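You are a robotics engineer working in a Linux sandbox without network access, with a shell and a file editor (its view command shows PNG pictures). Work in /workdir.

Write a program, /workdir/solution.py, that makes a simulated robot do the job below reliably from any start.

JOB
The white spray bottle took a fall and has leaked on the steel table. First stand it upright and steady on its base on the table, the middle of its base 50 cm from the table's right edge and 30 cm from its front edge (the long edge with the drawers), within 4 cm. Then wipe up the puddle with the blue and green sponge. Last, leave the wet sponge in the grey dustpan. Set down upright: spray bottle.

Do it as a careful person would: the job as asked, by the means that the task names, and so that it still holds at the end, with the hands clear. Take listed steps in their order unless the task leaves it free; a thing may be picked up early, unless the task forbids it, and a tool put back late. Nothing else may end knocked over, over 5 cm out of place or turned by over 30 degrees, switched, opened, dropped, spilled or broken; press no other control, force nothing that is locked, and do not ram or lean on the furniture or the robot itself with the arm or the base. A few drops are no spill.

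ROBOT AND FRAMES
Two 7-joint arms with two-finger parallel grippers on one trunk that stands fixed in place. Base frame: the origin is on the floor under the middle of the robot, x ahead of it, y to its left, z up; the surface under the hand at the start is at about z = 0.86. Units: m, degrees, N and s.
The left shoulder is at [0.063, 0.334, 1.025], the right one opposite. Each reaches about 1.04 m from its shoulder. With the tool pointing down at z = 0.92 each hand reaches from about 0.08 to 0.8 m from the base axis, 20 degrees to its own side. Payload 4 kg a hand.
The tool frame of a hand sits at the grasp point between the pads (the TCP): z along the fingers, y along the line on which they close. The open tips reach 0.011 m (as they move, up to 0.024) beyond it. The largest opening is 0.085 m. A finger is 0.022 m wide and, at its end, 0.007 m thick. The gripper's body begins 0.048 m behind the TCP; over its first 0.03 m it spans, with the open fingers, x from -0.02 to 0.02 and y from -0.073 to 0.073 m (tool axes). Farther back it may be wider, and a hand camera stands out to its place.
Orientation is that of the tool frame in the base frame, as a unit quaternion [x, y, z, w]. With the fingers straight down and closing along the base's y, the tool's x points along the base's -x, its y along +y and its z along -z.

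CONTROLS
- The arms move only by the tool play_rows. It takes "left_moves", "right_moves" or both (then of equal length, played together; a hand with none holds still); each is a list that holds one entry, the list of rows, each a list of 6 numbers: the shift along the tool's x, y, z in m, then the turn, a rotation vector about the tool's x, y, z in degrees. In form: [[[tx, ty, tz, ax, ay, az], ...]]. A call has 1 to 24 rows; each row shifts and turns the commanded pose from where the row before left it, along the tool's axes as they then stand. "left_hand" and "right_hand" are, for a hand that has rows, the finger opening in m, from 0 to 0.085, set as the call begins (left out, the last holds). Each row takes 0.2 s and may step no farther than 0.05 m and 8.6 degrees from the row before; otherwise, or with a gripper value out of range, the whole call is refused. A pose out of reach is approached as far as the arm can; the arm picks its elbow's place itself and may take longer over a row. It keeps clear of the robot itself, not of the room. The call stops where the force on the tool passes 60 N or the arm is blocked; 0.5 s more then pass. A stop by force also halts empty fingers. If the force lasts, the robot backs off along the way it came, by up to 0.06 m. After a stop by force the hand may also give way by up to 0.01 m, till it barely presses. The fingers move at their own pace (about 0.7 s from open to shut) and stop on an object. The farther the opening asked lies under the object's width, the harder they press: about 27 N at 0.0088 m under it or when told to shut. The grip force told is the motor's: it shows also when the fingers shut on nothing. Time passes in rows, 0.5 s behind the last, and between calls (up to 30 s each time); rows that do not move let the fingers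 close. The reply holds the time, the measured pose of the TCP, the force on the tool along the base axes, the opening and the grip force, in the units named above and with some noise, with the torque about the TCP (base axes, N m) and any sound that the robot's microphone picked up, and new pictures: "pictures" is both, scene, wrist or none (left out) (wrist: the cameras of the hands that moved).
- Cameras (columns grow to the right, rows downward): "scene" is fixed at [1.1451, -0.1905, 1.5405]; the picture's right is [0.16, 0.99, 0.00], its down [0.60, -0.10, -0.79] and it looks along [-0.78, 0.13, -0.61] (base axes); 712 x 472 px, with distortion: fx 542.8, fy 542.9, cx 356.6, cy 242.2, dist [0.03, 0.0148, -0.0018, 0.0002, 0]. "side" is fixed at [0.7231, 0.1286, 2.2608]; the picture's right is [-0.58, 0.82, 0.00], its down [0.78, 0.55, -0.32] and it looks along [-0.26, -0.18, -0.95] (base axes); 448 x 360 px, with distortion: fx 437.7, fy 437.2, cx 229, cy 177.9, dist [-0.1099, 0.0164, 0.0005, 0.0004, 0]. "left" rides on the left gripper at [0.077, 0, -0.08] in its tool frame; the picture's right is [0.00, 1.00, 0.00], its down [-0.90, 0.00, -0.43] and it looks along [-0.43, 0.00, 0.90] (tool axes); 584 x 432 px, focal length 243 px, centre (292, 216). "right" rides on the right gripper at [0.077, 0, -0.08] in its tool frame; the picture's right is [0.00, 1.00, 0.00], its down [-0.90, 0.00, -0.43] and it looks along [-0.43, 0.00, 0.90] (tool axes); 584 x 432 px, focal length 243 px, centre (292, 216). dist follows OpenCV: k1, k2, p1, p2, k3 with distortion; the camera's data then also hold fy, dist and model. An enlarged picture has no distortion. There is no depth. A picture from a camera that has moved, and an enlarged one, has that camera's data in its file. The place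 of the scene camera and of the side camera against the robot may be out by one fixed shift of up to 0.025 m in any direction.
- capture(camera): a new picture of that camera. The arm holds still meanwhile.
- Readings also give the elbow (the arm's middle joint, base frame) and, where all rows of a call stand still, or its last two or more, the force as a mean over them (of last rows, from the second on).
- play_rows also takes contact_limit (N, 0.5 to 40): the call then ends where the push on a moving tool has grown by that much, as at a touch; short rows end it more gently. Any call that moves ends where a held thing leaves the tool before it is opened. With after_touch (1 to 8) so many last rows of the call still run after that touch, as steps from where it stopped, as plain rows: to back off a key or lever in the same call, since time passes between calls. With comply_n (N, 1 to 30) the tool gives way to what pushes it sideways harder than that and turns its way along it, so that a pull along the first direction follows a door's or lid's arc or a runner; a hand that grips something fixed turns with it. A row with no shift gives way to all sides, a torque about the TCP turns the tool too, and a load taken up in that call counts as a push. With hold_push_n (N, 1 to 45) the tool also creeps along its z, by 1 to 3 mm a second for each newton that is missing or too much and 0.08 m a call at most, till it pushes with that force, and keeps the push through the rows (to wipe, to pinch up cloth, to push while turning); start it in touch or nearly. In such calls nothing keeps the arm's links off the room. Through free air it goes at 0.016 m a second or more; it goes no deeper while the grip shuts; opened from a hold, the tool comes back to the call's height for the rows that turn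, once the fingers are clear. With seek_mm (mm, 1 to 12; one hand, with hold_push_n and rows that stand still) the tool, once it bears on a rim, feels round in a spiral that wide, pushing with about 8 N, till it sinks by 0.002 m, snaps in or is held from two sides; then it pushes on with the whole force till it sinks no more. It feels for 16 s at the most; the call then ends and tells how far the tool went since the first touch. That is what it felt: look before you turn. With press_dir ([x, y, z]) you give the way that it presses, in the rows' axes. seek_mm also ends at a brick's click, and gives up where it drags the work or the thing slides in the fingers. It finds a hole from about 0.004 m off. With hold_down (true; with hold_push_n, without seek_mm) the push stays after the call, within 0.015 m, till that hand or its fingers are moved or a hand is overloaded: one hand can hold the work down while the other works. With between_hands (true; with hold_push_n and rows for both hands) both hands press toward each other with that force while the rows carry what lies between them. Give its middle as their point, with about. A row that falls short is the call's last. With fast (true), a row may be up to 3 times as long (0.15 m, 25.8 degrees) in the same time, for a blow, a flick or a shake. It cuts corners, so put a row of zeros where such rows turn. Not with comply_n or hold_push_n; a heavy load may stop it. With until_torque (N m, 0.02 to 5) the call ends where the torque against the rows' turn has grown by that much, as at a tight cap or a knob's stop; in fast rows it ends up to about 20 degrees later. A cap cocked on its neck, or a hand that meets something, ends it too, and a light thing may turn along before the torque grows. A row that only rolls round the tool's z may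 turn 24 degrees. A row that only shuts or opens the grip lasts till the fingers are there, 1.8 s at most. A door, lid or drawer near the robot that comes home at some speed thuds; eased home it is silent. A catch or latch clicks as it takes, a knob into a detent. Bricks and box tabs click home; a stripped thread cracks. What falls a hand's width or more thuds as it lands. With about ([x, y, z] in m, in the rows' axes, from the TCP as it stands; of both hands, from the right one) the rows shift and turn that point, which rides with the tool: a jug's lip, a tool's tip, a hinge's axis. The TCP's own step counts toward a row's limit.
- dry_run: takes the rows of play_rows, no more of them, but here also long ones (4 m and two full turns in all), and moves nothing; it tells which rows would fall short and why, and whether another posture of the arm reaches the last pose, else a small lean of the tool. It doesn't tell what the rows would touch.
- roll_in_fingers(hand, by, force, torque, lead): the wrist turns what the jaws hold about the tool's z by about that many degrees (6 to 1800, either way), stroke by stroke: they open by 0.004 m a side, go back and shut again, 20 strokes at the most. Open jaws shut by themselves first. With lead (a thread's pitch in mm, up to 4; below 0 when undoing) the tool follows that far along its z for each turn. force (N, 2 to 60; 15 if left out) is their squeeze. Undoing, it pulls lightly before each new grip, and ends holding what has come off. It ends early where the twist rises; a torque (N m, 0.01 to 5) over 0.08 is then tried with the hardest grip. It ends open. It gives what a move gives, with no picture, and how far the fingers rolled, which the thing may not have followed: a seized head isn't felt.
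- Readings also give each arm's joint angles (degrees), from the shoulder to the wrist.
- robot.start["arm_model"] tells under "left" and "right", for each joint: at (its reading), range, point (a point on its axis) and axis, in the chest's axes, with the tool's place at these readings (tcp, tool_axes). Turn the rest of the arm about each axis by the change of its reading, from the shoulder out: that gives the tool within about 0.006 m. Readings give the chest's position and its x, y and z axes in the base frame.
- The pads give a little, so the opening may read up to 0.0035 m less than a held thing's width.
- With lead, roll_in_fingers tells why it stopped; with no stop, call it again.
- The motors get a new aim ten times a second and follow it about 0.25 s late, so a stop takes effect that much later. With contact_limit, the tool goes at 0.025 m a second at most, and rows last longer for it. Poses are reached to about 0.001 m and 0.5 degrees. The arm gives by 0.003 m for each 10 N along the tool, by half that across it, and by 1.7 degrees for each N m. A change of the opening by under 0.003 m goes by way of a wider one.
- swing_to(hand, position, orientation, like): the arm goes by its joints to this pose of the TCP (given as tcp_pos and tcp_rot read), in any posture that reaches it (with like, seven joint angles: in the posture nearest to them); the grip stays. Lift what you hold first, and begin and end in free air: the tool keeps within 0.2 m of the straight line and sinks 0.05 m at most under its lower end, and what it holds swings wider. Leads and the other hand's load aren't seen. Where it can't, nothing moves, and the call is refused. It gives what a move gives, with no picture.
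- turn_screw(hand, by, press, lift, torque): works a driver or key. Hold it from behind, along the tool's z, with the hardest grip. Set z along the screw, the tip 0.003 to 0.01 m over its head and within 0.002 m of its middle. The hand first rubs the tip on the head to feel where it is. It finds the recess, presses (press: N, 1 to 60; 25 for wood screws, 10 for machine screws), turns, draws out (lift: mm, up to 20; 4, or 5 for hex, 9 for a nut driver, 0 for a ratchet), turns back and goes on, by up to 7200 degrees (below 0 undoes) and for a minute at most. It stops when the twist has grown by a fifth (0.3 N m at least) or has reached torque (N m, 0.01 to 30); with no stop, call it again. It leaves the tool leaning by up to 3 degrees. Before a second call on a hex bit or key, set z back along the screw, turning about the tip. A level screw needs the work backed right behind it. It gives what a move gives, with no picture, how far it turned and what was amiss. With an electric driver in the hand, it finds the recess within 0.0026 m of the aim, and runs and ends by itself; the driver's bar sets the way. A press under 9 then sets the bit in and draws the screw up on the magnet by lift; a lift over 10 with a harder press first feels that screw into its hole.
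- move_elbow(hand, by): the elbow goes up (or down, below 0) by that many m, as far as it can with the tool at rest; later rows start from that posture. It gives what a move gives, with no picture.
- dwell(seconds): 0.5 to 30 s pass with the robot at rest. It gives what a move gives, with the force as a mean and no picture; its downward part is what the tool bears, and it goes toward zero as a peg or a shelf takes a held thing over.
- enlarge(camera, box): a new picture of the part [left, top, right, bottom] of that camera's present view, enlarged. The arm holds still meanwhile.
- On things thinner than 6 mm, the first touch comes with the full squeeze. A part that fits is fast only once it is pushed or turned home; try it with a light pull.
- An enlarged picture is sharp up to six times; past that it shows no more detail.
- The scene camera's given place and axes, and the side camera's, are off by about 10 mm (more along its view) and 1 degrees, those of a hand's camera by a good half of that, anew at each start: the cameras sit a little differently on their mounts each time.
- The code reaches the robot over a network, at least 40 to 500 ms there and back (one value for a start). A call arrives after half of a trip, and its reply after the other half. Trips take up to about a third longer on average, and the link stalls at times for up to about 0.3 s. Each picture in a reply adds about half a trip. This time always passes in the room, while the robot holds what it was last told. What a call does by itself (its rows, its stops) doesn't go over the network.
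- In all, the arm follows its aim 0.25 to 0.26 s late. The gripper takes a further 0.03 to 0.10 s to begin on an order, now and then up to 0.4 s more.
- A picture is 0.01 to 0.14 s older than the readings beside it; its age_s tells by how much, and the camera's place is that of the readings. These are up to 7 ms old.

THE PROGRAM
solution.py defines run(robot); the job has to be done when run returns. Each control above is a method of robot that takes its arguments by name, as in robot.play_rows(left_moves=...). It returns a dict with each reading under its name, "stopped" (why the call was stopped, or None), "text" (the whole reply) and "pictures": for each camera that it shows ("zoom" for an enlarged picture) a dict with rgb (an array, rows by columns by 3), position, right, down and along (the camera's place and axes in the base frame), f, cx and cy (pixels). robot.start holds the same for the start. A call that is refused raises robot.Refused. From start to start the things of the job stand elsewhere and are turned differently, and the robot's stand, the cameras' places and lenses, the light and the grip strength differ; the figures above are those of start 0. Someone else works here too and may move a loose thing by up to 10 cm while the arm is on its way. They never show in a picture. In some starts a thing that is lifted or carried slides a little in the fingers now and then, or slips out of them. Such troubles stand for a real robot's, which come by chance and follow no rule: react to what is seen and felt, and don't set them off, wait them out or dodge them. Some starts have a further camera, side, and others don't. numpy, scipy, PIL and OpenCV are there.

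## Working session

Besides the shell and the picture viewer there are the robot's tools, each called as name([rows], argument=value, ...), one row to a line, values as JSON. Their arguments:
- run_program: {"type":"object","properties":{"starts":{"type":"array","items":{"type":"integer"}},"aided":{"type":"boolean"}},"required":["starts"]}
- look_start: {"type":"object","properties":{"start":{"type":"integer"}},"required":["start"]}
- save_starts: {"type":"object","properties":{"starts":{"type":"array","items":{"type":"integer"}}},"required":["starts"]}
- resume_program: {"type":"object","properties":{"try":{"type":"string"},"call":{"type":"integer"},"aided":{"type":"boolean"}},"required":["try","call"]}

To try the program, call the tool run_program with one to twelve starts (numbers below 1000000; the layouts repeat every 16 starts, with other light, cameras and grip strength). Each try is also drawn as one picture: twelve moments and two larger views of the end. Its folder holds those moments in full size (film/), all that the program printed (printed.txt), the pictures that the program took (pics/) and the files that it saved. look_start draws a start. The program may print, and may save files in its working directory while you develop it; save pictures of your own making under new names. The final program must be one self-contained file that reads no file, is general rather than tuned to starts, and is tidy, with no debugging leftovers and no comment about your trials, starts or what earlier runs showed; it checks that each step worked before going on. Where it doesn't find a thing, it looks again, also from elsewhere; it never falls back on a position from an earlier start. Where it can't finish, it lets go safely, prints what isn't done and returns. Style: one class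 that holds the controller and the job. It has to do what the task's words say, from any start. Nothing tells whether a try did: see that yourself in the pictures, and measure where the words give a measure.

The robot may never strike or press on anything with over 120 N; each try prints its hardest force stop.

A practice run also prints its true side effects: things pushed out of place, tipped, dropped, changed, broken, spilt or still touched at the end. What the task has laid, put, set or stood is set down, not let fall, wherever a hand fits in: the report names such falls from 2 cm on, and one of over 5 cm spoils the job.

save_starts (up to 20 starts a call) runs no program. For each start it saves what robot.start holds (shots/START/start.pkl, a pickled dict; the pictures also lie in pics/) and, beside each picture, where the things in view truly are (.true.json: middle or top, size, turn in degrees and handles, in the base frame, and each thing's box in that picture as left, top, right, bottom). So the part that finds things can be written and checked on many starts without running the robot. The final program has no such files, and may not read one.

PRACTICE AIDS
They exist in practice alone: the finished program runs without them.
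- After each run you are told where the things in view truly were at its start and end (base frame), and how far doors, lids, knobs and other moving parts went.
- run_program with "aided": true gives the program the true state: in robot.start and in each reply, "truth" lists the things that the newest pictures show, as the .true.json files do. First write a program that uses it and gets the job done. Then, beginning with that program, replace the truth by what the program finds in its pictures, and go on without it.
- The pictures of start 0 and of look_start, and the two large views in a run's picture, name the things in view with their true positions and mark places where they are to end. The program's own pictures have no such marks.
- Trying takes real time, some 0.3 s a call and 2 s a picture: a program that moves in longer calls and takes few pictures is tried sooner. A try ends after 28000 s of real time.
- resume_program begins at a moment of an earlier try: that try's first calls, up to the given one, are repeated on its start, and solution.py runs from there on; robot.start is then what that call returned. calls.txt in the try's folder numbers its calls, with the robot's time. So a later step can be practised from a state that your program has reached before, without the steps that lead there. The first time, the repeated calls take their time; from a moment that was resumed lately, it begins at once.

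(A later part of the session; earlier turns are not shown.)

View /workdir/runs/015_start25/film.png

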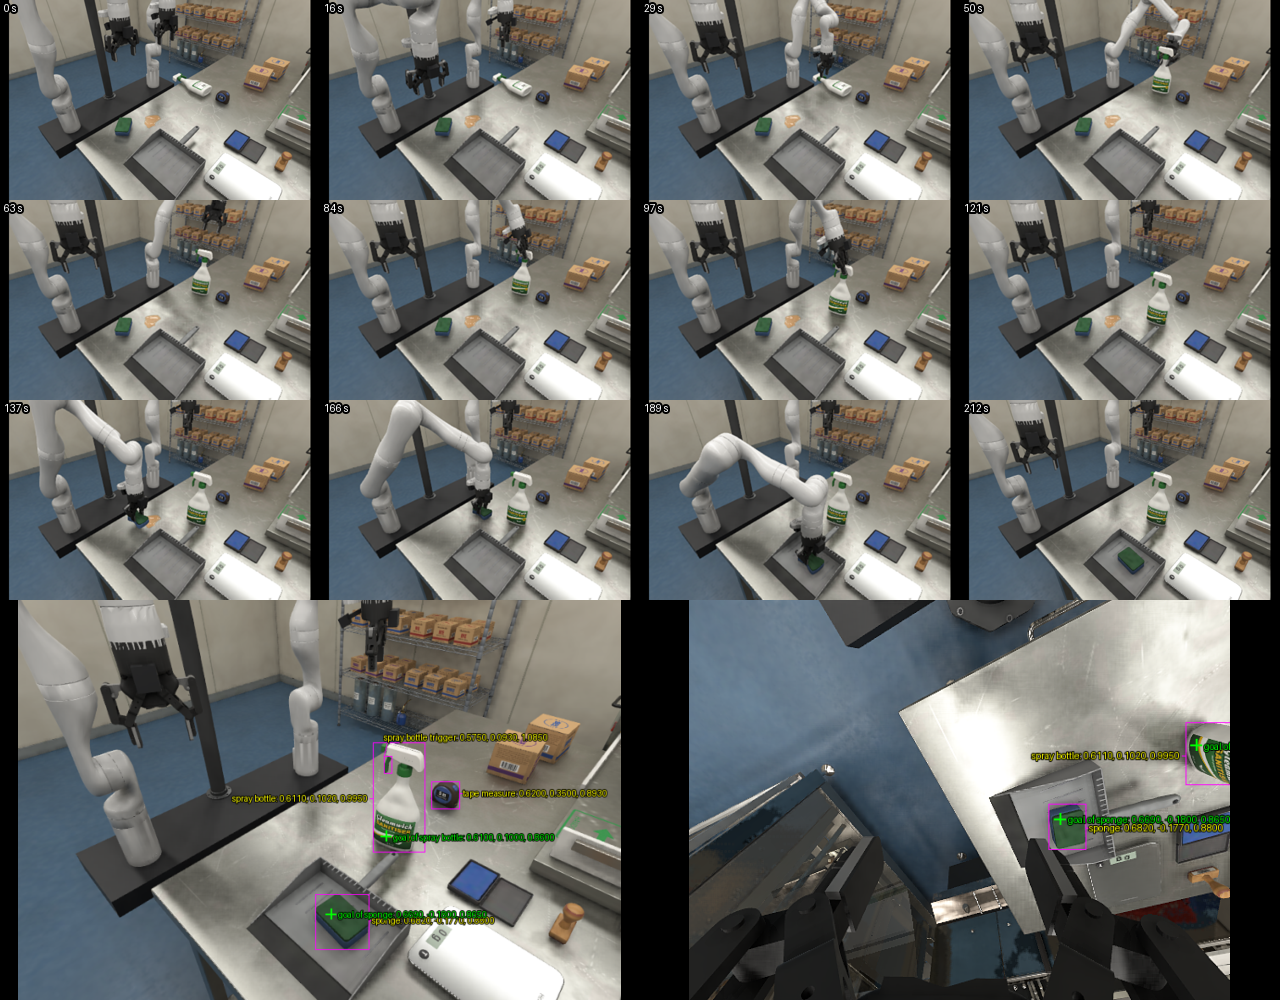

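```bash
cd /workdir; ls; cat build.sh; wc -l dev/v_*.py; cat dev/v_core.py
```

```text
__pycache__
build.sh
dev
pics
runs
shots
solution.py
start0
viz
cd /workdir
if [ "$1" = final ]; then cat dev/v_core.py dev/v_find.py dev/v_job.py > solution.py; else cat dev/v_core.py dev/v_find.py dev/v_job.py dev/v_dev.py $2 > solution.py; fi
python3 -m py_compile solution.py && wc -l solution.py
   187 dev/v_core.py
    67 dev/v_dev.py
   376 dev/v_find.py
   621 dev/v_job.py
   530 dev/v_job_old1.py
   554 dev/v_job_old2.py
   552 dev/v_job_old3.py
   578 dev/v_job_old4.py
   621 dev/v_job_old5.py
  4086 total
"""Stand the fallen spray bottle up, wipe up its puddle and leave the sponge in the dustpan.

A hand's pose is (x, y, z, yaw, pitch). At yaw 0 and pitch 0 the fingers point down and the
camera is on the robot's side; pitch swings the fingers toward the camera's side. The fingers
always close along a level line.
"""
import contextlib
import itertools

import cv2
import numpy as np
from scipy import ndimage
from scipy.spatial.transform import Rotation

TABLE_Z = 0.86
OPEN = 0.085
UP = np.array([0.0, 0.0, 1.0])


# ---------------------------------------------------------------- geometry

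def heading(yaw):
    """The level unit vector at this many degrees from the base's x."""
    return np.array([np.cos(np.radians(yaw)), np.sin(np.radians(yaw)), 0.0])


def turn_z(yaw):
    c, s, _ = heading(yaw)
    return np.array([[c, -s, 0.0], [s, c, 0.0], [0.0, 0.0, 1.0]])


def tool_axes(yaw, pitch):
    c, s, _ = heading(pitch)
    return turn_z(yaw) @ np.array([[-c, 0.0, -s], [0.0, 1.0, 0.0], [s, 0.0, -c]])


def wrap(angle, low, period=360.0):
    return (angle - low) % period + low


def block(xs, ys, zs):
    return np.array(list(itertools.product(xs, ys, zs)), float)


def project(view, points):
    """Pixel coordinates (pixel middles at whole numbers) of points in the base frame."""
    local = (np.asarray(points, float) - view["position"]) @ view["axes"]
    depth = np.maximum(local[..., 2], 0.01)
    x, y = local[..., 0] / depth, local[..., 1] / depth
    if view["dist"] is not None:
        k1, k2, p1, p2, k3 = view["dist"]
        r = np.minimum(x * x + y * y, 1.5)
        gain = 1 + r * (k1 + r * (k2 + r * k3))
        x, y = (x * gain + 2 * p1 * x * y + p2 * (r + 2 * x * x),
                y * gain + p1 * (r + 2 * y * y) + 2 * p2 * x * y)
    return np.stack([view["f"][0] * x, view["f"][1] * y], -1) + view["centre"] - 0.5


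def on_plane(view, pixel, z):
    """Where the ray through a pixel meets the level plane at height z; None if it doesn't."""
    ray = (np.asarray(pixel, float) + 0.5 - view["centre"]) / view["f"]
    if view["dist"] is not None:
        ray = cv2.undistortPoints(ray.reshape(1, 1, 2), np.eye(3), view["dist"]).ravel()
    ray = view["axes"] @ np.append(ray, 1.0)
    reach = (z - view["position"][2]) / min(ray[2], -1e-6)
    return view["position"] + reach * ray if 0 < reach < 2 else None


def sample(image, pixels):
    """Bilinear values of an image at pixels (rows x columns x 2); zero outside it."""
    pixels = np.clip(pixels, -9, 9999).astype(np.float32)
    return cv2.remap(image, pixels[..., 0], pixels[..., 1], cv2.INTER_LINEAR)


def level_grid(middle, half, step, z, yaw=0.0):
    """A square of points on a level plane; its rows advance along the given yaw."""
    ticks = np.arange(-half, half + step / 2, step)
    return (np.array([middle[0], middle[1], z]) + ticks[:, None, None] * heading(yaw)
            + ticks[None, :, None] * heading(yaw + 90))


def ramp(values, low, high):
    return np.clip((values - low) / (high - low), 0, 1).astype(np.float32)


def climb(score, start, steps, halvings):
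    """Pattern search for the parameters with the highest score."""
    best, steps = np.array(start, float), np.array(steps, float)
    top = score(best)
    for _ in range(halvings):
        for _ in range(12):
            before = top
            for step in np.diag(steps):
                for trial in (best + step, best - step):
                    value = score(trial)
                    if value > top:
                        best, top = trial, value
                        break
            if top == before:
                break
        steps /= 2
    return best, top


# ---------------------------------------------------------------- pictures

def make_view(picture, shift=0.0):
    """A picture with its camera's data and its colour maps, each from 0 to 1."""
    rgb = picture["rgb"].astype(np.float32)
    high, low = rgb.max(2), rgb.min(2)
    neutral = (low > 70) & (high < 245) & (high - low < 0.25 * high)
    cast = np.median(rgb[neutral] / rgb[neutral][:, 1:2], 0) if neutral.sum() > 500 else 1.0
    red, green, blue = np.moveaxis(cv2.GaussianBlur(rgb / cast, (0, 0), 0.6), 2, 0)
    greenness = (green - np.maximum(red, blue)) / (green + 20)
    dist = picture.get("dist")
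    return {
        "position": np.array(picture["position"], float) + shift,
        "axes": np.column_stack([picture["right"], picture["down"], picture["along"]]),
        "f": np.array([picture["f"], picture.get("fy") or picture["f"]]),
        "centre": np.array([picture["cx"], picture["cy"]]),
        "dist": None if dist is None else np.array(dist, float),
        "light": np.log((red + green + blue) / 3 + 10),
        "warmth": (red - blue) / (np.maximum(red, blue) + 20),
        "green": ramp(greenness, 0.06, 0.22),
        "greenish": ramp(greenness, 0.02, 0.10),
        "blue": ramp((blue - red) / (blue + 20), 0.12, 0.30) * ramp(blue - green, 0, 8),
        "clear": np.ones(high.shape, np.float32),
    }


def hide(view, points):
    """Mark the part of a view that a known convex body covers."""
    if ((points - view["position"]) @ view["axes"][:, 2]).max() > 0.02:
        hull = cv2.convexHull(np.round(project(view, points)).astype(np.int32))
        cv2.fillConvexPoly(view["clear"], hull, 0.0)


def gripper_blocks(gap):
    """Convex bodies, in the tool frame, that enclose the gripper as its camera sees it."""
    inner, tip = gap / 2 - 0.002, 0.013 + 0.16 * (OPEN - gap)
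    bodies = [block((-0.03, 0.03), (-0.045, 0.045), (-0.085, -0.055))]
    for side in (-1, 1):
        pad = block((-0.013, 0.013), (side * inner, side * (inner + 0.012)), (tip, tip - 0.04))
        knuckle = block((-0.021, 0.021), (side * inner, side * (inner + 0.035)), (tip - 0.036,))
        root = block((-0.021, 0.021), (side * 0.008, side * 0.075), (-0.075,))
        bodies += [np.vstack([pad, knuckle]), np.vstack([knuckle, root])]
    return bodies


def pad_edges():
    """Pairs of points, lighter side first, across the edges of the open finger pads."""
    x, inner, outer, tip, heel, e = 0.0101, OPEN / 2, OPEN / 2 + 0.0076, 0.0105, -0.0244, 0.0006
    edges = [((x, inner + 0.0015, tip), (x, outer - 0.0015, tip), (e, 0, e), 8),
             ((x - 0.003, inner, tip + 0.001), (0.003 - x, inner, tip + 0.001), (0, -e, 0), 10),
             ((-x, inner, tip - 0.003), (-x, inner, -0.013), (0, -e, 0), 8),
             ((x, outer, tip - 0.001), (x, outer, tip - 0.007), (0, e, 0), 4),
             ((x, outer, tip - 0.016), (x, outer, heel + 0.003), (0, -e, 0), 6),
             ((x, inner, tip - 0.003), (x, inner, heel + 0.002), (0, e, 0), 10),
             ((x, inner + 0.001, heel), (x, outer - 0.001, heel), (0, 0, e), 4)]
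    pairs = np.concatenate([np.linspace(a, b, n)[:, None] + np.outer((1, -1), across)
                            for a, b, across, n in edges])
    return np.concatenate([pairs, pairs * (1, -1, 1)])


def camera_shift(shots):
    """How far a hand's camera sits from its given place (tool axes), told by the open pads.

    shots: (view, tool position, tool axes) for pictures taken with the fingers wide open.
    """
    pairs = pad_edges()

    def contrast(shifts):
        total = 0.0
        for view, position, axes in shots:
            points = (pairs.reshape(-1, 3) - shifts[:, None]) @ axes.T + position
            light = sample(view["light"], project(view, points))
            total = total + np.clip(light[:, 0::2] - light[:, 1::2], -0.5, 0.5).mean(1)
        return total / len(shots)

    shift = np.zeros(3)
    camera_axes = shots[0][2].T @ shots[0][0]["axes"]
    for half, count in ((0.014, 27), (0.0015, 9), (0.0004, 5)):
        ticks = np.linspace(-half, half, count)
        shifts = shift + block(ticks, ticks, 1.9 * ticks) @ camera_axes.T
        scores = contrast(shifts)
        shift = shifts[scores.argmax()]
    return shift, scores.max()
```

```bash
cd /workdir; cat dev/v_find.py
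```

```text
# ---------------------------------------------------------------- the bottle and the sponge

WHITE, GREEN, BLUE, BORDER, PRINTED, AROUND = range(1, 7)
BOTTLE_HALF_THICK = 0.028
NECK_HEIGHT = 0.189
SPONGE_SIZE = np.array([0.09, 0.06, 0.032])


def oval(half_x, half_y, heights, power=2.0, angles=np.arange(0, 360, 30)):
    c, s = np.cos(np.radians(angles)), np.sin(np.radians(angles))
    x, y = np.sign(c) * abs(c) ** (2 / power), np.sign(s) * abs(s) ** (2 / power)
    return np.concatenate([np.column_stack([half_x * x, half_y * y, np.full(len(x), z)])
                           for z in heights])


def slab(outline, half_thick):
    return np.array([(x, y, z) for x, z in outline for y in (-half_thick, half_thick)])


def make_model(parts, rests):
    """parts: (colour, corners, facing) of convex solids, or of patches on the first solid.

    rests: for each way of resting, the axes and the origin's place at yaw 0.
    """
    ends = np.cumsum([len(corners) for _, corners, _ in parts])
    return {"points": np.concatenate([corners for _, corners, _ in parts]),
            "parts": [(colour, slice(end - len(corners), end))
                      for (colour, corners, _), end in zip(parts, ends)],
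            "middles": np.array([corners.mean(0) for _, corners, _ in parts]),
            "facing": np.array([facing or (0, 0, 0) for _, _, facing in parts], float),
            "rests": {name: (np.array(axes, float).T, np.array(origin) + TABLE_Z * UP)
                      for name, (axes, origin) in rests.items()}}


def bottle_model():
    """The origin is the middle of the base; x points along the nozzle, z up to the head.

    The place of a pose is that of the neck where it is gripped. Lying, its yaw points from the
    neck to the base; standing, it is the yaw of a hand that faces a flat side.
    """
    parts = [
        (WHITE, np.vstack([oval(0.053, 0.029, (0.004, 0.105), 2.4), oval(0.014, 0.014, (0.178,))]),
         None),
        (WHITE, oval(0.0135, 0.0135, (0.178, 0.207)), None),
        (GREEN, oval(0.016, 0.016, (0.207, 0.226)), None),
        (GREEN, oval(0.0105, 0.0105, (0.227, 0.239)), None),
        (WHITE, slab([(-0.036, 0.24), (0.01, 0.239), (0.044, 0.25), (0.043, 0.27),
                      (-0.026, 0.266)], 0.014), None),
        (GREEN, block((0.045, 0.058), (-0.008, 0.008), (0.251, 0.267)), None),
        (GREEN, slab([(0.032, 0.244), (0.041, 0.246), (0.0465, 0.22), (0.039, 0.22)], 0.005), None),
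        (GREEN, slab([(0.039, 0.22), (0.0465, 0.22), (0.044, 0.201), (0.038, 0.201)], 0.005), None)]
    label = [(BORDER, (33, 41), (0.015, 0.086)), (BORDER, (139, 147), (0.015, 0.086)),
             (PRINTED, (41, 90), (0.015, 0.078)), (PRINTED, (90, 139), (0.015, 0.078)),
             (BORDER, (41, 66), (0.078, 0.086)), (BORDER, (114, 139), (0.078, 0.086)),
             (PRINTED, (66, 114), (0.078, 0.086))]
    for side in (1, -1):
        for colour, (first, last), heights in label:
            patch = oval(0.053, 0.029, heights, 2.4, side * np.linspace(first, last, 3))
            parts.append((colour, patch, tuple(patch.mean(0) / (0.053 ** 2, 0.029 ** 2, np.inf))))
    lying = (NECK_HEIGHT, 0, BOTTLE_HALF_THICK)
    return make_model(parts, {
        "lying": ([(0, 1, 0), (0, 0, -1), (-1, 0, 0)], lying),
        "lying, turned over": ([(0, -1, 0), (0, 0, 1), (-1, 0, 0)], lying),
        "standing": ([(0, 1, 0), (-1, 0, 0), (0, 0, 1)], (0, 0, 0))})


def sponge_model():
    """The origin is the sponge's middle. The yaw of a pose lies along its long side."""
    x, y, z = SPONGE_SIZE / 2

    def layer(low, high):
        return np.vstack([block((-x, x), (0.005 - y, y - 0.005), (low, high)),
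                          block((0.005 - x, x - 0.005), (-y, y), (low, high))])

    return make_model([(BLUE, layer(-z, z - 0.008), None), (GREEN, layer(z - 0.008, z), None)], {
        "flat": ([(1, 0, 0), (0, 1, 0), (0, 0, 1)], (0, 0, z)),
        "upside down": ([(1, 0, 0), (0, -1, 0), (0, 0, -1)], (0, 0, z)),
        "on edge": ([(1, 0, 0), (0, 0, 1), (0, -1, 0)], (0, 0, y))})


BOTTLE, SPONGE = bottle_model(), sponge_model()


def place_model(model, rest, pose):
    """The axes and the origin of a model that rests at (x, y, yaw)."""
    axes, origin = model["rests"][rest]
    turn = turn_z(pose[2])
    return turn @ axes, turn @ origin + (pose[0], pose[1], 0.0)


def paint(model, axes, origin, view):
    """The model's colours as this view would show them, and the window that they fill."""
    pixels = project(view, model["points"] @ axes.T + origin)
    size = view["clear"].shape[::-1]
    low = np.clip(np.floor(pixels.min(0)) - 5, 0, size).astype(int)
    high = np.clip(np.ceil(pixels.max(0)) + 6, 0, size).astype(int)
    canvas = np.zeros((high - low)[::-1], np.uint8)
    if canvas.size:
        corners = np.round((np.clip(pixels, -2000, 2000) - low) * 16).astype(np.int32)
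        to_eye = (view["position"] - origin) @ axes - model["middles"]
        is_patch = model["facing"].any(1)
        distance = np.linalg.norm(to_eye, axis=1)
        distance[is_patch] = distance[0] - 1e-6
        shown = ~is_patch | ((to_eye * model["facing"]).sum(1) > 0)
        for index in np.argsort(-distance, kind="stable"):
            if shown[index]:
                colour, span = model["parts"][index]
                cv2.fillConvexPoly(canvas, cv2.convexHull(corners[span]), colour, shift=4)
        canvas[(cv2.dilate(canvas, np.ones((9, 9), np.uint8)) > 0) & (canvas == 0)] = AROUND
    return canvas, (slice(low[1], high[1]), slice(low[0], high[0]))


def colour_evidence(view):
    """For each colour of a model, how much each pixel speaks for it."""
    green, blue, clear = view["green"], view["blue"], view["clear"]
    dark = 1 - ramp(view["light"], 3.9, 4.4)
    return {WHITE: -np.maximum(green, 0.3 * np.maximum(blue, dark)) * clear,
            GREEN: (2 * green - 1) * clear, BORDER: (2 * view["greenish"] - 1) * clear,
            BLUE: (2 * blue - 1) * clear, AROUND: -green * clear}


def fit_model(model, views, seeds, turn=True, keep=2):
    """The best fits, first to last, among seeds (rest, x, y, yaw) after refining them."""
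    steps = np.array([0.006, 0.006, 5.0 if turn else 0.0])
    evidence = [colour_evidence(view) for view in views]
    colours = {colour for colour, _ in model["parts"]} - {PRINTED} | {AROUND}

    def score(rest, pose):
        total = 0.0
        for view, maps in zip(views, evidence):
            canvas, window = paint(model, *place_model(model, rest, pose), view)
            total += sum(maps[colour][window][canvas == colour].sum() for colour in colours)
        return total

    def describe(rest, pose, total):
        """Adds the share of each colour that is where it should be, and how much is in sight."""
        hits, seen = dict.fromkeys(colours, 0.0), dict.fromkeys(colours, 0.0)
        for view, maps in zip(views, evidence):
            canvas, window = paint(model, *place_model(model, rest, pose), view)
            for colour in colours:
                hits[colour] += maps[colour][window][canvas == colour].sum()
                seen[colour] += view["clear"][window][canvas == colour].sum()
        return {"rest": rest, "place": np.array([pose[0], pose[1], TABLE_Z]), "yaw": pose[2],
                "score": total, "seen": seen,
                "match": {colour: hits[colour] / max(seen[colour], 1.0) for colour in colours}}

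    ranked = sorted(seeds, key=lambda seed: -score(seed[0], seed[1:]))
    chosen = []
    for rest, *pose in ranked:
        twins = [other for other in chosen if other[0] == rest
                 and np.hypot(*np.subtract(other[1][:2], pose[:2])) < 0.03]
        if len(twins) < 2 and len(chosen) < 3 * keep:
            chosen.append((rest, pose))
    rough = [(rest, *climb(lambda p: score(rest, p), pose, steps, 2))
             for rest, pose in chosen]
    rough.sort(key=lambda fit: -fit[2])
    fine = [describe(rest, *climb(lambda p: score(rest, p), pose, steps / 4, 3))
            for rest, pose, _ in rough[:keep]]
    return sorted(fine, key=lambda fit: -fit["score"])


def blob_middles(view, mask, z, least, most):
    """The places, at height z, of a mask's blobs with an area (m^2) within these bounds."""
    _, _, stats, middles = cv2.connectedComponentsWithStats(mask.astype(np.uint8))
    for area, middle in zip(stats[1:, cv2.CC_STAT_AREA], middles[1:]):
        point = on_plane(view, middle, z)
        if point is not None and area >= 12:
            depth = (point - view["position"]) @ view["axes"][:, 2]
            if least < area * (depth / view["f"][0]) ** 2 < most:
                yield point


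def looks_like_bottle(fit):
    match, seen = fit["match"], fit["seen"]
    label_shows = seen[BORDER] > 0.1 * seen[GREEN]
    return ((match[BORDER] > -0.6 if label_shows else seen[GREEN] > 2000)
            and fit["score"] > 0.2 * seen[GREEN] and seen[GREEN] > 100
            and match[WHITE] > -0.1 and match[AROUND] > -0.15)


def find_bottle(views, allowed, last=None):
    """The bottle's pose, from its green collar, trigger, nozzle and label; None if not seen."""
    fits = []
    for rest, (axes, origin) in BOTTLE["rests"].items():
        collar, seeds = axes @ (0, 0, 0.22) + origin, []
        if last and last["rest"] == rest:
            seeds = [(rest, *last["place"][:2], last["yaw"] + flip) for flip in (0, 180)]
        for view in views:
            mask = cv2.morphologyEx((view["green"] * view["clear"] > 0.5).astype(np.uint8),
                                    cv2.MORPH_OPEN, np.ones((3, 3), np.uint8))
            seeds += [(rest, *(point - turn_z(yaw) @ collar)[:2], yaw)
                      for point in blob_middles(view, mask, collar[2], 2.5e-4, 2e-3)
                      if allowed(point) for yaw in range(0, 360, 10)]
        fits += filter(looks_like_bottle, fit_model(BOTTLE, views, seeds))
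    return max(fits, key=lambda fit: fit["score"], default=None)


def find_sponge(views, allowed, last=None):
    """The sponge's pose; None if it isn't seen."""
    for rest, names, z, span in (("flat", ("green",), 0.032, 180),
                                 ("on edge", ("green", "blue"), 0.04, 360),
                                 ("upside down", ("blue",), 0.025, 180)):
        seeds = [(rest, *last["place"][:2], last["yaw"])] if last and last["rest"] == rest else []
        for view in views:
            mask = (sum(view[name] for name in names) * view["clear"] > 0.5).astype(np.uint8)
            mask = cv2.morphologyEx(mask, cv2.MORPH_CLOSE, np.ones((3, 3), np.uint8))
            seeds += [(rest, point[0], point[1], yaw)
                      for point in blob_middles(view, mask, TABLE_Z + z, 1.5e-3, 1.5e-2)
                      if allowed(point) for yaw in range(0, span, 15)]
        for fit in fit_model(SPONGE, views, seeds):
            seen = fit["seen"]
            if (fit["score"] > 0.55 * (seen[GREEN] + seen[BLUE]) and seen[GREEN] > 40
                    and fit["match"][GREEN] > 0.1):
                return fit
    return None


# ---------------------------------------------------------------- the table, pan and puddle

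def line_pairs(start, end, across, count):
    """Pairs of points on both sides of a line; the first of each lies toward `across`."""
    return np.linspace(start, end, count)[:, None] + np.outer((1, -1), across)


def pair_steps(views, name, pairs, pose):
    """A map's differences across pairs of points placed at (x, y, yaw), and which are in sight."""
    points = pairs @ turn_z(pose[2]).T + (pose[0], pose[1], TABLE_Z)
    steps, seen = [], []
    for view in views:
        pixels = project(view, points)
        values = sample(view[name], pixels)
        steps.append(values[:, 0] - values[:, 1])
        seen.append(sample(view["clear"], pixels).min(1) > 0.99)
    return np.array(steps), np.array(seen)


def find_corner(views):
    """The table's front right corner, and the yaw of its right edge; None if not seen."""
    for view in views:
        bright = np.percentile(view["light"], 80)
        cool = 1 - ramp(view["warmth"], -0.2, -0.06)
        view["steel"] = ramp(view["light"], bright - 1.2, bright - 0.5) * (1 - cool)
    step, length, band, best = 0.005, 100, 5, (0.0, None)
    for yaw in range(-24, 25, 2):
        grid = level_grid((0.45, -0.25), 0.7, step, TABLE_Z, yaw)
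        steel, seen = 0.0, 1e-6
        for view in views:
            pixels = project(view, grid)
            steel = steel + sample(view["steel"] * view["clear"], pixels)
            seen = seen + sample(view["clear"], pixels)
        steel, known = steel / seen, seen > 0.5
        sides = []
        for axis in (0, 1):
            inside, outside = (np.roll(ndimage.uniform_filter1d(steel, band, axis), k, axis)
                               for k in (-3, 3))
            usable = np.roll(known, -6, axis) & np.roll(known, 6, axis)
            contrast = (inside - outside) * usable
            sides.append(ndimage.uniform_filter1d(contrast, length, 1 - axis, mode="constant",
                                                  origin=-(length // 2)))
        score = np.sqrt(np.maximum(sides[0], 0) * np.maximum(sides[1], 0))
        at = np.unravel_index(score.argmax(), score.shape)
        if score[at] > best[0]:
            best = (score[at], (*grid[at][:2], yaw))
    if best[0] < 0.25:
        return None
    corner, offsets, fits = np.array([*best[1][:2], TABLE_Z]), np.arange(-30, 31) / 1000, []
    for yaw in best[1][2] + np.arange(-4, 4.1, 0.25):
        place, total = corner.copy(), 0.0
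        for inward, edge in ((heading(yaw), heading(yaw + 90)), (heading(yaw + 90), heading(yaw))):
            strip = (corner + offsets[:, None, None] * inward
                     + np.linspace(0.02, 0.55, 120)[None, :, None] * edge)
            contrast = 0.0
            for view in views:
                pixels = project(view, strip)
                steel, seen = sample(view["steel"], pixels), sample(view["clear"], pixels) > 0.99
                contrast = contrast + ((steel[4:] - steel[:-4]) * seen[4:] * seen[:-4]).sum(1)
            place += offsets[2 + contrast.argmax()] * inward
            total += contrast.max()
        fits.append({"place": place, "yaw": yaw, "score": total})
    return max(fits, key=lambda fit: fit["score"])


PAN_BACK, PAN_LIP, PAN_FRONT, PAN_HALF_WIDTH, PAN_HEIGHT = -0.081, 0.087, 0.13, 0.12, 0.064


def pan_cues(e):
    """The dustpan's marks, x from the floor's middle to the lip: (pairs, kind, weight)."""
    w, z, rim = PAN_HALF_WIDTH, 0.003, 0.05

    def crosswise(x, height, across):
        return line_pairs((x, 0.012 - w, height), (x, w - 0.012, height), (across, 0, 0), 24)

    def mirrored(start, end, count):
        pairs = line_pairs(start, end, (0, e, 0), count)
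        return np.concatenate([pairs, pairs * (1, -1, 1)])

    return [(crosswise(PAN_LIP, z, -e), "lighter", 1.0),
            (crosswise(PAN_FRONT, 0.001, e), "edge", 0.5),
            (mirrored((PAN_LIP + 0.005, w, z), (PAN_FRONT - 0.005, w, z), 6), "lighter", 0.4),
            (crosswise(PAN_BACK - 0.002, rim, e), "edge", 0.3),
            (mirrored((PAN_BACK, w, rim), (PAN_LIP, w, 0.017), 12), "edge", 0.3),
            (crosswise((PAN_LIP + PAN_FRONT) / 2, z, 0.011), "even", 1.0),
            (crosswise(PAN_LIP - 0.03, z, 0.017), "even", 1.0)]


def pan_seeds(view):
    """Poses (x, y, yaw) at which a dark, even strip borders on an even, lighter floor."""
    step, seeds = 0.005, []
    grey = view["clear"] * (abs(view["warmth"]) < 0.18)
    for yaw in range(0, 360, 6):
        grid = level_grid((0.55, -0.15), 0.6, step, TABLE_Z + 0.003, yaw)
        pixels = project(view, grid)
        light, usable = sample(view["light"], pixels), sample(grey, pixels)
        far, floor, lip, tip, beyond = (np.roll(light, -k, 0) for k in (-10, -2, 2, 6, 11))
        cue = (np.clip(floor - lip, 0, 0.5) + 0.5 * np.minimum(abs(beyond - tip), 0.5)
               - 2 * np.minimum(abs(far - floor), 0.3) - 2 * np.minimum(abs(lip - tip), 0.3))
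        cue *= np.roll(usable, 2, 0) * np.roll(usable, -6, 0) * (floor - lip > 0.2)
        cue = ndimage.uniform_filter(cue, (1, 44), mode="constant")
        for _ in range(2):
            row, column = np.unravel_index(cue.argmax(), cue.shape)
            seeds.append((cue[row, column], *(grid[row, column] - PAN_LIP * heading(yaw))[:2], yaw))
            cue[max(row - 8, 0):row + 8, max(column - 30, 0):column + 30] = 0
    return [seed[1:] for seed in sorted(seeds, reverse=True)[:10]]


def find_pan(views, allowed, last=None):
    """The middle of the dustpan's floor and the yaw toward its lip; None if not seen."""
    def marks(cues, pose):
        values = []
        for pairs, kind, weight in cues:
            steps, seen = pair_steps(views, "light", pairs, pose)
            value = {"lighter": np.clip(steps / 0.45, -1, 1),
                     "edge": np.minimum(abs(steps) / 0.3, 1),
                     "even": -np.minimum(abs(steps) / 0.3, 1)}[kind]
            values.append(weight * (value * seen).sum() / max(seen.sum(), 0.5 * seen.size))
        return np.array(values)

    wide, narrow, fits = pan_cues(0.008), pan_cues(0.004), []
    seeds = [seed for view in views for seed in pan_seeds(view) if allowed(seed)]
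    for seed in seeds + ([(*last["place"][:2], last["yaw"])] if last else []):
        fits.append(climb(lambda p: marks(wide, p).sum(), seed, (0.012, 0.012, 3), 2))
    for pose, _ in sorted(fits, key=lambda fit: -fit[1])[:3]:
        pose, total = climb(lambda p: marks(narrow, p).sum(), pose, (0.004, 0.004, 1), 2)
        expected = last is not None and np.hypot(*(pose[:2] - last["place"][:2])) < 0.03
        if total > (1.35 if expected else 1.55) and marks(narrow, pose)[0] > 0.6 and allowed(pose):
            return {"place": np.array([pose[0], pose[1], TABLE_Z]), "yaw": pose[2],
                    "score": total, "marks": marks(narrow, pose)}
    return None


def stain_map(view, grid):
    """How much warmer in colour than the steel around it each point of the table looks."""
    pixels = project(view, grid)
    warmth, seen = sample(view["warmth"], pixels), sample(view["clear"], pixels) > 0.99
    steel = seen & (sample(view["light"], pixels) > 4.4) & (abs(warmth) < 0.15)
    return (warmth - (np.median(warmth[steel]) if steel.any() else 0.0)) * seen, seen


def find_puddle(views, middle, half, allowed):
    """The wet points of the table: an orange patch that lies flat, so that two views agree."""
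    step = 0.002
    grid = level_grid(middle, half, step, TABLE_Z)
    maps = [stain_map(view, grid) for view in views]
    votes, seen = sum(stain > 0.12 for stain, _ in maps), sum(seen for _, seen in maps)
    patches, _ = ndimage.label(ndimage.binary_closing(votes > 0, iterations=3))
    best = (0.0, None)
    for index, window in enumerate(ndimage.find_objects(patches), 1):
        patch = patches[window] == index
        agreed = patch & (votes[window] >= np.maximum(2, seen[window] - 1))
        share, area = agreed.sum() / patch.sum(), agreed.sum() * step ** 2
        points = grid[window][ndimage.binary_fill_holes(patch)]
        if share > 0.45 and 8e-4 < area < 0.04 and share > best[0] and allowed(points.mean(0)):
            best = (share, points)
    return best[1]
```

```bash
cd /workdir; cat dev/v_job.py | head -420
```

```text
# ---------------------------------------------------------------- the controller and the job

SIDE = {"left": 1.0, "right": -1.0}
UPPER_ARM, FOREARM, HAND_LENGTH = 0.421, 0.314, 0.31
EASY_POSTURE = [15.0, 5.0, 0.0, 75.0, 0.0, 100.0, 145.0]
CAMERA_PLACE = np.array([0.077, 0.0, -0.08])
SPOT_FROM_CORNER = np.array([0.30, 0.50, 0.0])
TRAVEL_Z = TABLE_Z + 0.13
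OVER_BOTTLE_Z = TABLE_Z + 0.335
BOTTLE_WEIGHT = 7.8
NECK_GAP, SPONGE_GAP = 0.046, 0.076
SIDE_TURN, SIDE_PITCH = 105.0, 68.0
HEAD_HEIGHT, HEAD_PITCH = 0.248, -25.0
WIPE_PUSH = 5.0
ATTEMPTS = 8


def pose_at(point, z, yaw, pitch=0.0):
    return np.array([point[0], point[1], z, yaw, pitch], float)


def backed_off(pose, by):
    return pose - (*by * tool_axes(*pose[3:])[:, 2], 0, 0)


def level_distance(a, b):
    return float(np.hypot(a[0] - b[0], a[1] - b[1]))


def seen_from(thing, point):
    """How far a point lies from a thing's place: along the thing's yaw, and to the left of it."""
    return ((point[0], point[1], TABLE_Z) - thing["place"]) @ turn_z(thing["yaw"])[:, :2]


def standing_at(point, yaw):
    return {"rest": "standing", "place": np.array([point[0], point[1], TABLE_Z]), "yaw": yaw}


class Job:
    """Drives the two arms through the job. A RuntimeError means that it can't go on."""

    def __init__(self, robot):
        self.robot = robot
        self.readings = dict(robot.start)
        chest = np.array(robot.start["chest position"])
        self.shoulder = {hand: chest + robot.start["arm_model"][hand]["point"][1] for hand in SIDE}
        self.yaw = dict.fromkeys(SIDE, 0.0)
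        self.shift = {hand: np.zeros(3) for hand in SIDE}
        self.held = dict.fromkeys(SIDE)
        self.corner = self.goal = self.puddle = self.bottle = self.sponge = self.pan = None

    # ------------------------------------------------------------ moving

    def frame(self, hand):
        return (np.array(self.readings[hand + "_tcp_pos"]),
                Rotation.from_quat(self.readings[hand + "_tcp_rot"]).as_matrix())

    def pose(self, hand):
        """The measured pose, its yaw counted on from where the wrist was last."""
        position, axes = self.frame(hand)
        yaw = wrap(np.degrees(np.arctan2(-axes[0, 1], axes[1, 1])), self.yaw[hand] - 180)
        return pose_at(position, position[2], yaw, np.degrees(np.arctan2(axes[2, 0], -axes[2, 2])))

    def gap(self, hand):
        return self.readings[hand + "_finger_gap"]

    def play(self, hand, rows, gap=None, **options):
        """Plays rows; True if nothing stopped them."""
        if gap is not None:
            options[hand + "_hand"] = gap
        reply = self.robot.play_rows(**{hand + "_moves": [rows]}, **options)
        self.readings.update(reply)
        self.yaw[hand] = self.pose(hand)[3]
        return not reply["stopped"]

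    def rows_through(self, hand, poses):
        position, axes = self.frame(hand)
        rows = []
        for pose in poses:
            shift = axes.T @ (pose[:3] - position)
            shift *= min(1.0, 0.049 / max(np.linalg.norm(shift), 1e-9))
            turn = Rotation.from_matrix(axes.T @ tool_axes(*pose[3:])).as_rotvec(degrees=True)
            turn *= min(1.0, 8.5 / max(np.linalg.norm(turn), 1e-9))
            rows.append([*shift.tolist(), *turn.tolist()])
            position = position + axes @ shift
            axes = axes @ Rotation.from_rotvec(turn, degrees=True).as_matrix()
        return rows

    def move(self, hand, *poses, speed=0.2, spin=36.0, **options):
        """Moves through poses at up to speed (m/s) and spin (degrees/s); True if it got there.

        Moves in free air start and end softly; those that feel or press go at an even pace.
        """
        eased = not options.keys() & {"contact_limit", "hold_push_n"}
        path = np.array([self.pose(hand), *poses])
        legs = np.diff(path, axis=0)
        seconds = np.maximum(np.linalg.norm(legs[:, :3], axis=1) / speed,
                             np.linalg.norm(legs[:, 3:], axis=1) / spin) + 1e-6
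        marks = np.concatenate([[0.0], np.cumsum(seconds)])
        count = marks[-1] / 0.2 * (1.5 if eased else 1.0) + 1
        calls = int(np.ceil(count / 24))
        share = np.linspace(0, 1, int(np.ceil(count / calls)) + 1)[1:]
        if eased:
            share = share * share * (3 - 2 * share)
        for call in range(calls):
            times = (call + share) * marks[-1] / calls
            aims = np.column_stack([np.interp(times, marks, column) for column in path.T])
            played = self.play(hand, self.rows_through(hand, aims), **options)
            error = self.pose(hand) - aims[-1]
            if not played or np.linalg.norm(error[:3]) > 0.015 or np.linalg.norm(error[3:]) > 5:
                return False
        return True

    def set_gap(self, hand, gap):
        return self.play(hand, [[0.0] * 6] * 3, gap=gap)

    def rise(self, hand, by):
        return self.move(hand, self.pose(hand) + (0, 0, by, 0, 0), speed=0.08)

    def feel_toward(self, hand, pose, force):
        """Moves gently to a pose; False if the hand meets something on the way."""
        return self.move(hand, pose, speed=0.025, contact_limit=force)

    def set_down(self, hand, force):
        """Lowers the hand till what it holds bears on something; True if it does."""
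        pose = self.pose(hand)
        return not self.feel_toward(hand, pose_at(pose, TABLE_Z + 0.022, *pose[3:]), force)

    def let_go(self, hand):
        """Opens the fingers and draws them back, level if they point sideways."""
        pose = self.pose(hand)
        self.set_gap(hand, SPONGE_GAP if self.held[hand] == "sponge" or pose[4] < -15 else NECK_GAP)
        self.held[hand] = None
        away = pose + (*0.1 * heading(pose[3]), 0, 0) if pose[4] > 45 else backed_off(pose, 0.1)
        self.move(hand, away, speed=0.08)

    def bearing(self, hand, point):
        ahead, aside = point[:2] - self.shoulder[hand][:2]
        return np.degrees(np.arctan2(aside, ahead))

    def wrist_yaw(self, hand, point, yaw):
        """The same direction as yaw, counted so that the last joint can turn to it there."""
        side = SIDE[hand]
        return side * wrap(side * yaw, side * self.bearing(hand, point) - 22)

    def within_reach(self, hand, pose):
        """The pose, changed as far as the elbow and the wrist need, at the same height.

        Fingers that lean toward the shoulder are straightened; then the hand is drawn in.
        """
        for _ in range(120):
            fingers = tool_axes(*pose[3:])[:, 2]
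            wrist = pose[:3] - HAND_LENGTH * fingers - self.shoulder[hand]
            span, outward = np.linalg.norm(wrist), heading(self.bearing(hand, pose))
            cosine = (span ** 2 + FOREARM ** 2 - UPPER_ARM ** 2) / (2 * span * FOREARM)
            bend = np.degrees(np.arccos(wrist @ fingers / span) - np.arccos(min(cosine, 1.0)))
            if span < 0.72 and bend < 109:
                break
            if fingers @ outward < 0 and abs(pose[4]) > 1:
                pose = pose - (0, 0, 0, 0, np.sign(pose[4]))
            elif wrist @ outward > 0.3:
                pose = pose - (*0.005 * outward, 0, 0)
        return pose

    def fly(self, hand, pose, **options):
        """Goes to a pose above the clutter, and over the bottle where that may be in the way."""
        start = self.pose(hand)
        height = TRAVEL_Z
        if self.bottle is None:
            height = OVER_BOTTLE_Z
        elif self.bottle["rest"] == "standing":
            way = np.linspace(start, pose, 30)
            near = np.linalg.norm(way[:, :2] - self.bottle["place"][:2], axis=1) < 0.16
            if (near & (way[:, 2] < OVER_BOTTLE_Z - 0.02)).any():
                height = OVER_BOTTLE_Z
        ends = [end if end[2] > height - 0.02 else pose_at(end, height, end[3], min(end[4], 30.0))
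                for end in (start, pose)]
        via = [self.within_reach(hand, step) for step in np.linspace(*ends, 12)]
        return self.move(hand, *via, pose, **options)

    def is_wound_up(self, hand):
        """Whether the upper arm is twisted so far that the shoulder may meet its limit."""
        return abs(self.readings[hand + "_joint angles"][2]) > 55

    def park(self, hand):
        """Takes the hand up to its resting place, and there untwists the arm if need be."""
        rest = pose_at((0.37, 0.3 * SIDE[hand]), TABLE_Z + 0.36, 25 * SIDE[hand], -5)
        orientation = Rotation.from_matrix(tool_axes(*rest[3:])).as_quat().tolist()
        for _ in range(ATTEMPTS):
            if self.fly(hand, rest) and not self.is_wound_up(hand):
                return
            with contextlib.suppress(self.robot.Refused):
                self.readings.update(self.robot.swing_to(
                    hand=hand, position=rest[:3].tolist(), orientation=orientation,
                    like=EASY_POSTURE))
                self.yaw[hand] = rest[3]
        raise RuntimeError(f"the {hand} hand can't get to its resting place")

    def travel(self, hand, pose, **options):
        if self.is_wound_up(hand):
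            self.park(hand)
        return self.fly(hand, pose, **options)

    # ------------------------------------------------------------ looking

    def look(self, camera):
        """A new view, with what the camera's own gripper covers marked as hidden."""
        picture = self.robot.capture(camera=camera)["pictures"][camera]
        if camera not in SIDE:
            return make_view(picture)
        position, axes = self.frame(camera)
        view = make_view(picture, axes @ self.shift[camera])
        bodies = gripper_blocks(self.gap(camera))
        if self.held[camera] == "sponge":
            bodies.append(block((-0.052, 0.052), (-0.036, 0.036), (-0.005, 0.042)))
        for body in bodies:
            hide(view, body @ axes.T + position)
        return view

    def look_past_bottle(self, hand):
        view = self.look(hand)
        axes, origin = place_model(BOTTLE, self.bottle["rest"],
                                   (*self.bottle["place"][:2], self.bottle["yaw"]))
        hide(view, block((-0.06, 0.065), (-0.035, 0.035), (0, 0.275)) @ axes.T + origin)
        return view

    def on_table(self, point):
        """Whether a point lies over the part of the table that the arms work on."""
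        deep, along = seen_from(self.corner, point)
        reach = min(level_distance(point, shoulder) for shoulder in self.shoulder.values())
        return deep > -0.12 and along > -0.06 and reach < 0.8

    def go_to_see(self, hand, point, turn):
        """Brings the hand's camera high up, so that a point shows clear of fingers and load."""
        yaw = self.bearing(hand, point) + SIDE[hand] * turn
        pitch = np.interp(level_distance(point, self.shoulder[hand]), (0.25, 0.6), (5, -25))
        lead = 0.38 * np.tan(np.radians((0 if self.held[hand] else 10) - pitch))
        place = point - lead * heading(yaw) - tool_axes(yaw, pitch) @ CAMERA_PLACE
        self.travel(hand, self.within_reach(hand, pose_at(place, OVER_BOTTLE_Z, yaw, pitch)))

    def search(self, hand, finder, name, last=None):
        """Looks for a thing where it was last, where the fixed camera shows it, then all over."""
        look = self.look if finder is find_bottle else self.look_past_bottle

        def places():
            if last is not None:
                yield last["place"]
            rough = finder([self.look("scene")], self.on_table)
            if rough is not None:
                yield rough["place"]
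            for x, y in itertools.product((0.4, 0.62), (0.3, 0.1, -0.1)):
                yield np.array([x, SIDE[hand] * y, TABLE_Z])

        for point in places():
            for turn in (20, 70):
                self.go_to_see(hand, point, turn)
                fit = finder([look(hand)], self.on_table, last)
                if fit is not None:
                    return fit
        raise RuntimeError(f"the {name} is nowhere to be seen")

    def calibrate(self, hand):
        """Finds where the hand's camera really sits, from its open fingers over the steel."""
        side, shots = SIDE[hand], []
        for x, y, turn, pitch in ((0.38, 0.2, 5, 0), (0.40, 0.25, 10, 8), (0.40, 0.24, 25, -5)):
            self.travel(hand, pose_at((x, side * y), TABLE_Z + 0.32, side * turn, pitch), gap=OPEN)
            shots.append((self.look(hand), *self.frame(hand)))
        self.shift[hand], contrast = camera_shift(shots)
        if contrast < 0.15:
            raise RuntimeError(f"the {hand} camera doesn't show its fingers")

    def survey(self):
        """Finds the table's corner and with it the bottle's spot; notes where the rest lies.

        The edges count only as seen from above the table, where its sides don't show.
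        """
        for hand in SIDE:
            self.calibrate(hand)
        views = []
        for x, y, yaw, pitch in ((0.44, -0.25, -8, 12), (0.44, -0.13, -8, 14),
                                 (0.36, -0.33, -18, 10), (0.55, -0.35, -18, 8)):
            pose = pose_at((x, y), TABLE_Z + 0.29, yaw, pitch)
            self.move("right", self.within_reach("right", pose))
            views.append(self.look("right"))
            corner = self.corner or find_corner(views[-1:])
            if corner and min(seen_from(corner, views[-1]["position"])) > 0.01:
                self.corner = corner
            if self.corner and len(views) > 1:
                break
        else:
            raise RuntimeError("the table's edges can't be made out")
        self.goal = self.corner["place"] + turn_z(self.corner["yaw"]) @ SPOT_FROM_CORNER
        self.puddle = find_puddle(views, (0.55, 0), 0.55, self.on_table)
        self.sponge = find_sponge(views, self.on_table)
        self.pan = find_pan(views, self.on_table)
        self.bottle = find_bottle([self.look("left")], self.on_table)
        self.park("right")

    # ------------------------------------------------------------ the bottle

    def stand_bottle(self):
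        """Rears the bottle up where it lies and carries it over; ends once it is seen on its spot."""
        hand, last = "left", None
        for _ in range(2 * ATTEMPTS):
            self.bottle = last = self.bottle or self.search(hand, find_bottle, "spray bottle", last)
            place = self.bottle["place"]
            suits_left = place[1] > 0 or level_distance(place, self.shoulder["left"]) < 0.66
            if suits_left != (hand == "left"):
                self.park(hand)
                hand = "left" if suits_left else "right"
            if self.bottle["rest"] != "standing":
                if self.grip_lying_bottle(hand):
                    self.raise_bottle(hand)
            elif self.face_bottle(hand):
                if level_distance(self.bottle["place"], self.goal) < 0.02:
                    self.park(hand)
                    return
                if self.grip_standing_bottle(hand):
                    self.carry_bottle(hand)
            if self.held[hand]:
                self.let_go(hand)
                self.bottle = self.bottle or find_bottle([self.look(hand)], self.on_table)
        raise RuntimeError("the spray bottle won't stand on its spot")

    def holds_bottle(self, hand):
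        return self.held[hand] == "bottle" and 0.018 < self.gap(hand) < 0.04

    def bears_bottle(self, hand):
        load = -self.readings[hand + "_wrist_force"][2]
        return self.holds_bottle(hand) and load > 0.7 * BOTTLE_WEIGHT

    def bottle_has_stayed(self, hand, within):
        """Whether the bottle, seen from close by, is still in its place; notes that more exactly."""
        seed = (self.bottle["rest"], *self.bottle["place"][:2], self.bottle["yaw"])
        fit = fit_model(BOTTLE, [self.look(hand)], [seed], turn=False)[0]
        stayed = fit["match"][GREEN] > 0.2 and level_distance(fit["place"], seed[1:]) < within
        if stayed:
            self.bottle = fit
        return stayed

    def close_on_bottle(self, hand, grip, gap):
        """Feels its way in to a grip and shuts the fingers, unless the bottle has been moved."""
        if not (self.move(hand, backed_off(grip, 0.055), speed=0.1, gap=gap)
                and self.bottle_has_stayed(hand, 0.007)):
            return False
        self.held[hand] = "bottle"
        return (self.feel_toward(hand, grip, 4) and self.bottle_has_stayed(hand, 0.007)
                and self.set_gap(hand, 0.0) and self.holds_bottle(hand))

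    def grip_lying_bottle(self, hand):
        """Takes the bottle by its neck from above, the camera over its head."""
        neck = self.bottle["place"]
        yaw = self.wrist_yaw(hand, neck, self.bottle["yaw"])
        self.travel(hand, pose_at(neck, TRAVEL_Z, yaw), gap=OPEN)
        self.bottle = find_bottle([self.look(hand)], self.on_table, self.bottle)
        if self.bottle is None or self.bottle["rest"] == "standing":
            return False
        turned = wrap(self.bottle["yaw"] - yaw, -180)
        if level_distance(self.bottle["place"], neck) > 0.012 or abs(turned) > 6:
            return False
        grip = pose_at(self.bottle["place"], TABLE_Z + BOTTLE_HALF_THICK, yaw + turned)
        return self.close_on_bottle(hand, grip, NECK_GAP)

    def raise_bottle(self, hand):
        """Rears the bottle up on the edge of its base, which bears half of its weight.

        The neck swivels between the pads. Lifting it straight up first draws the base clear of
        what lies behind it; the neck then circles the base till the hand comes from its own side.
        """
        start = self.pose(hand)
        self.bottle = None

        def neck_from_edge(rise, yaw):
            c, s, _ = heading(rise)
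            return ((BOTTLE_HALF_THICK * s - NECK_HEIGHT * c) * heading(yaw)
                    + (NECK_HEIGHT * s + BOTTLE_HALF_THICK * c) * UP)

        def pitch_at(rise):
            return np.interp(rise, (0, 15, 45, 90), (0, 0, 18, SIDE_PITCH))

        lift = [pose_at(start, TABLE_Z + neck_from_edge(rise, 0)[2], start[3], pitch_at(rise))
                for rise in (15, 30, 45)]
        middle = lift[-1][:3] - neck_from_edge(45, start[3]) + 0.02 * heading(start[3])
        arc = []
        for share in np.linspace(0, 1, 13)[1:]:
            yaw = start[3] + (SIDE[hand] * SIDE_TURN - start[3]) * min(1.0, 1.3 * share)
            rise = 45 + 45 * share ** 1.5
            neck = middle - 0.02 * heading(yaw) + neck_from_edge(rise, yaw) + 0.002 * share * UP
            arc.append(pose_at(neck, neck[2], yaw, pitch_at(rise)))
        if (self.move(hand, *lift, speed=0.06) and self.holds_bottle(hand)
                and self.move(hand, *arc, speed=0.07, spin=25) and self.hang_bottle(hand)
                and self.set_down(hand, 5) and self.holds_bottle(hand)):
            self.bottle = standing_at(arc[-1], arc[-1][3])

    def hang_bottle(self, hand):
        """Lifts the upright bottle just clear of the table, however far it has slid."""
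        for _ in range(8):
            was_clear = self.bears_bottle(hand)
            if not (self.holds_bottle(hand) and self.rise(hand, 0.007)):
                return False
            if was_clear:
                break
        return self.bears_bottle(hand)

    def face_bottle(self, hand):
        """Measures the standing bottle from a flat side; True if it is about where it should be."""
        last = self.bottle
        usual = SIDE[hand] * (SIDE_TURN + 15)
        yaw = np.clip(wrap(last["yaw"], usual - 90, 180), usual - 45, usual + 45)
        pose = pose_at(last["place"] + 0.175 * heading(yaw), TABLE_Z + 0.22, yaw, SIDE_PITCH)
        is_beside = self.pose(hand)[4] > 45 and level_distance(self.pose(hand), pose) < 0.1
        (self.move if is_beside else self.travel)(hand, pose, gap=OPEN)
        self.bottle = find_bottle([self.look(hand)], self.on_table, last)
        return (self.bottle is not None and self.bottle["rest"] == "standing"
                and level_distance(self.bottle["place"], last["place"]) < 0.03)

    def grip_standing_bottle(self, hand):
        """Takes the bottle by the flat sides of its head from above, clear of the trigger."""
```

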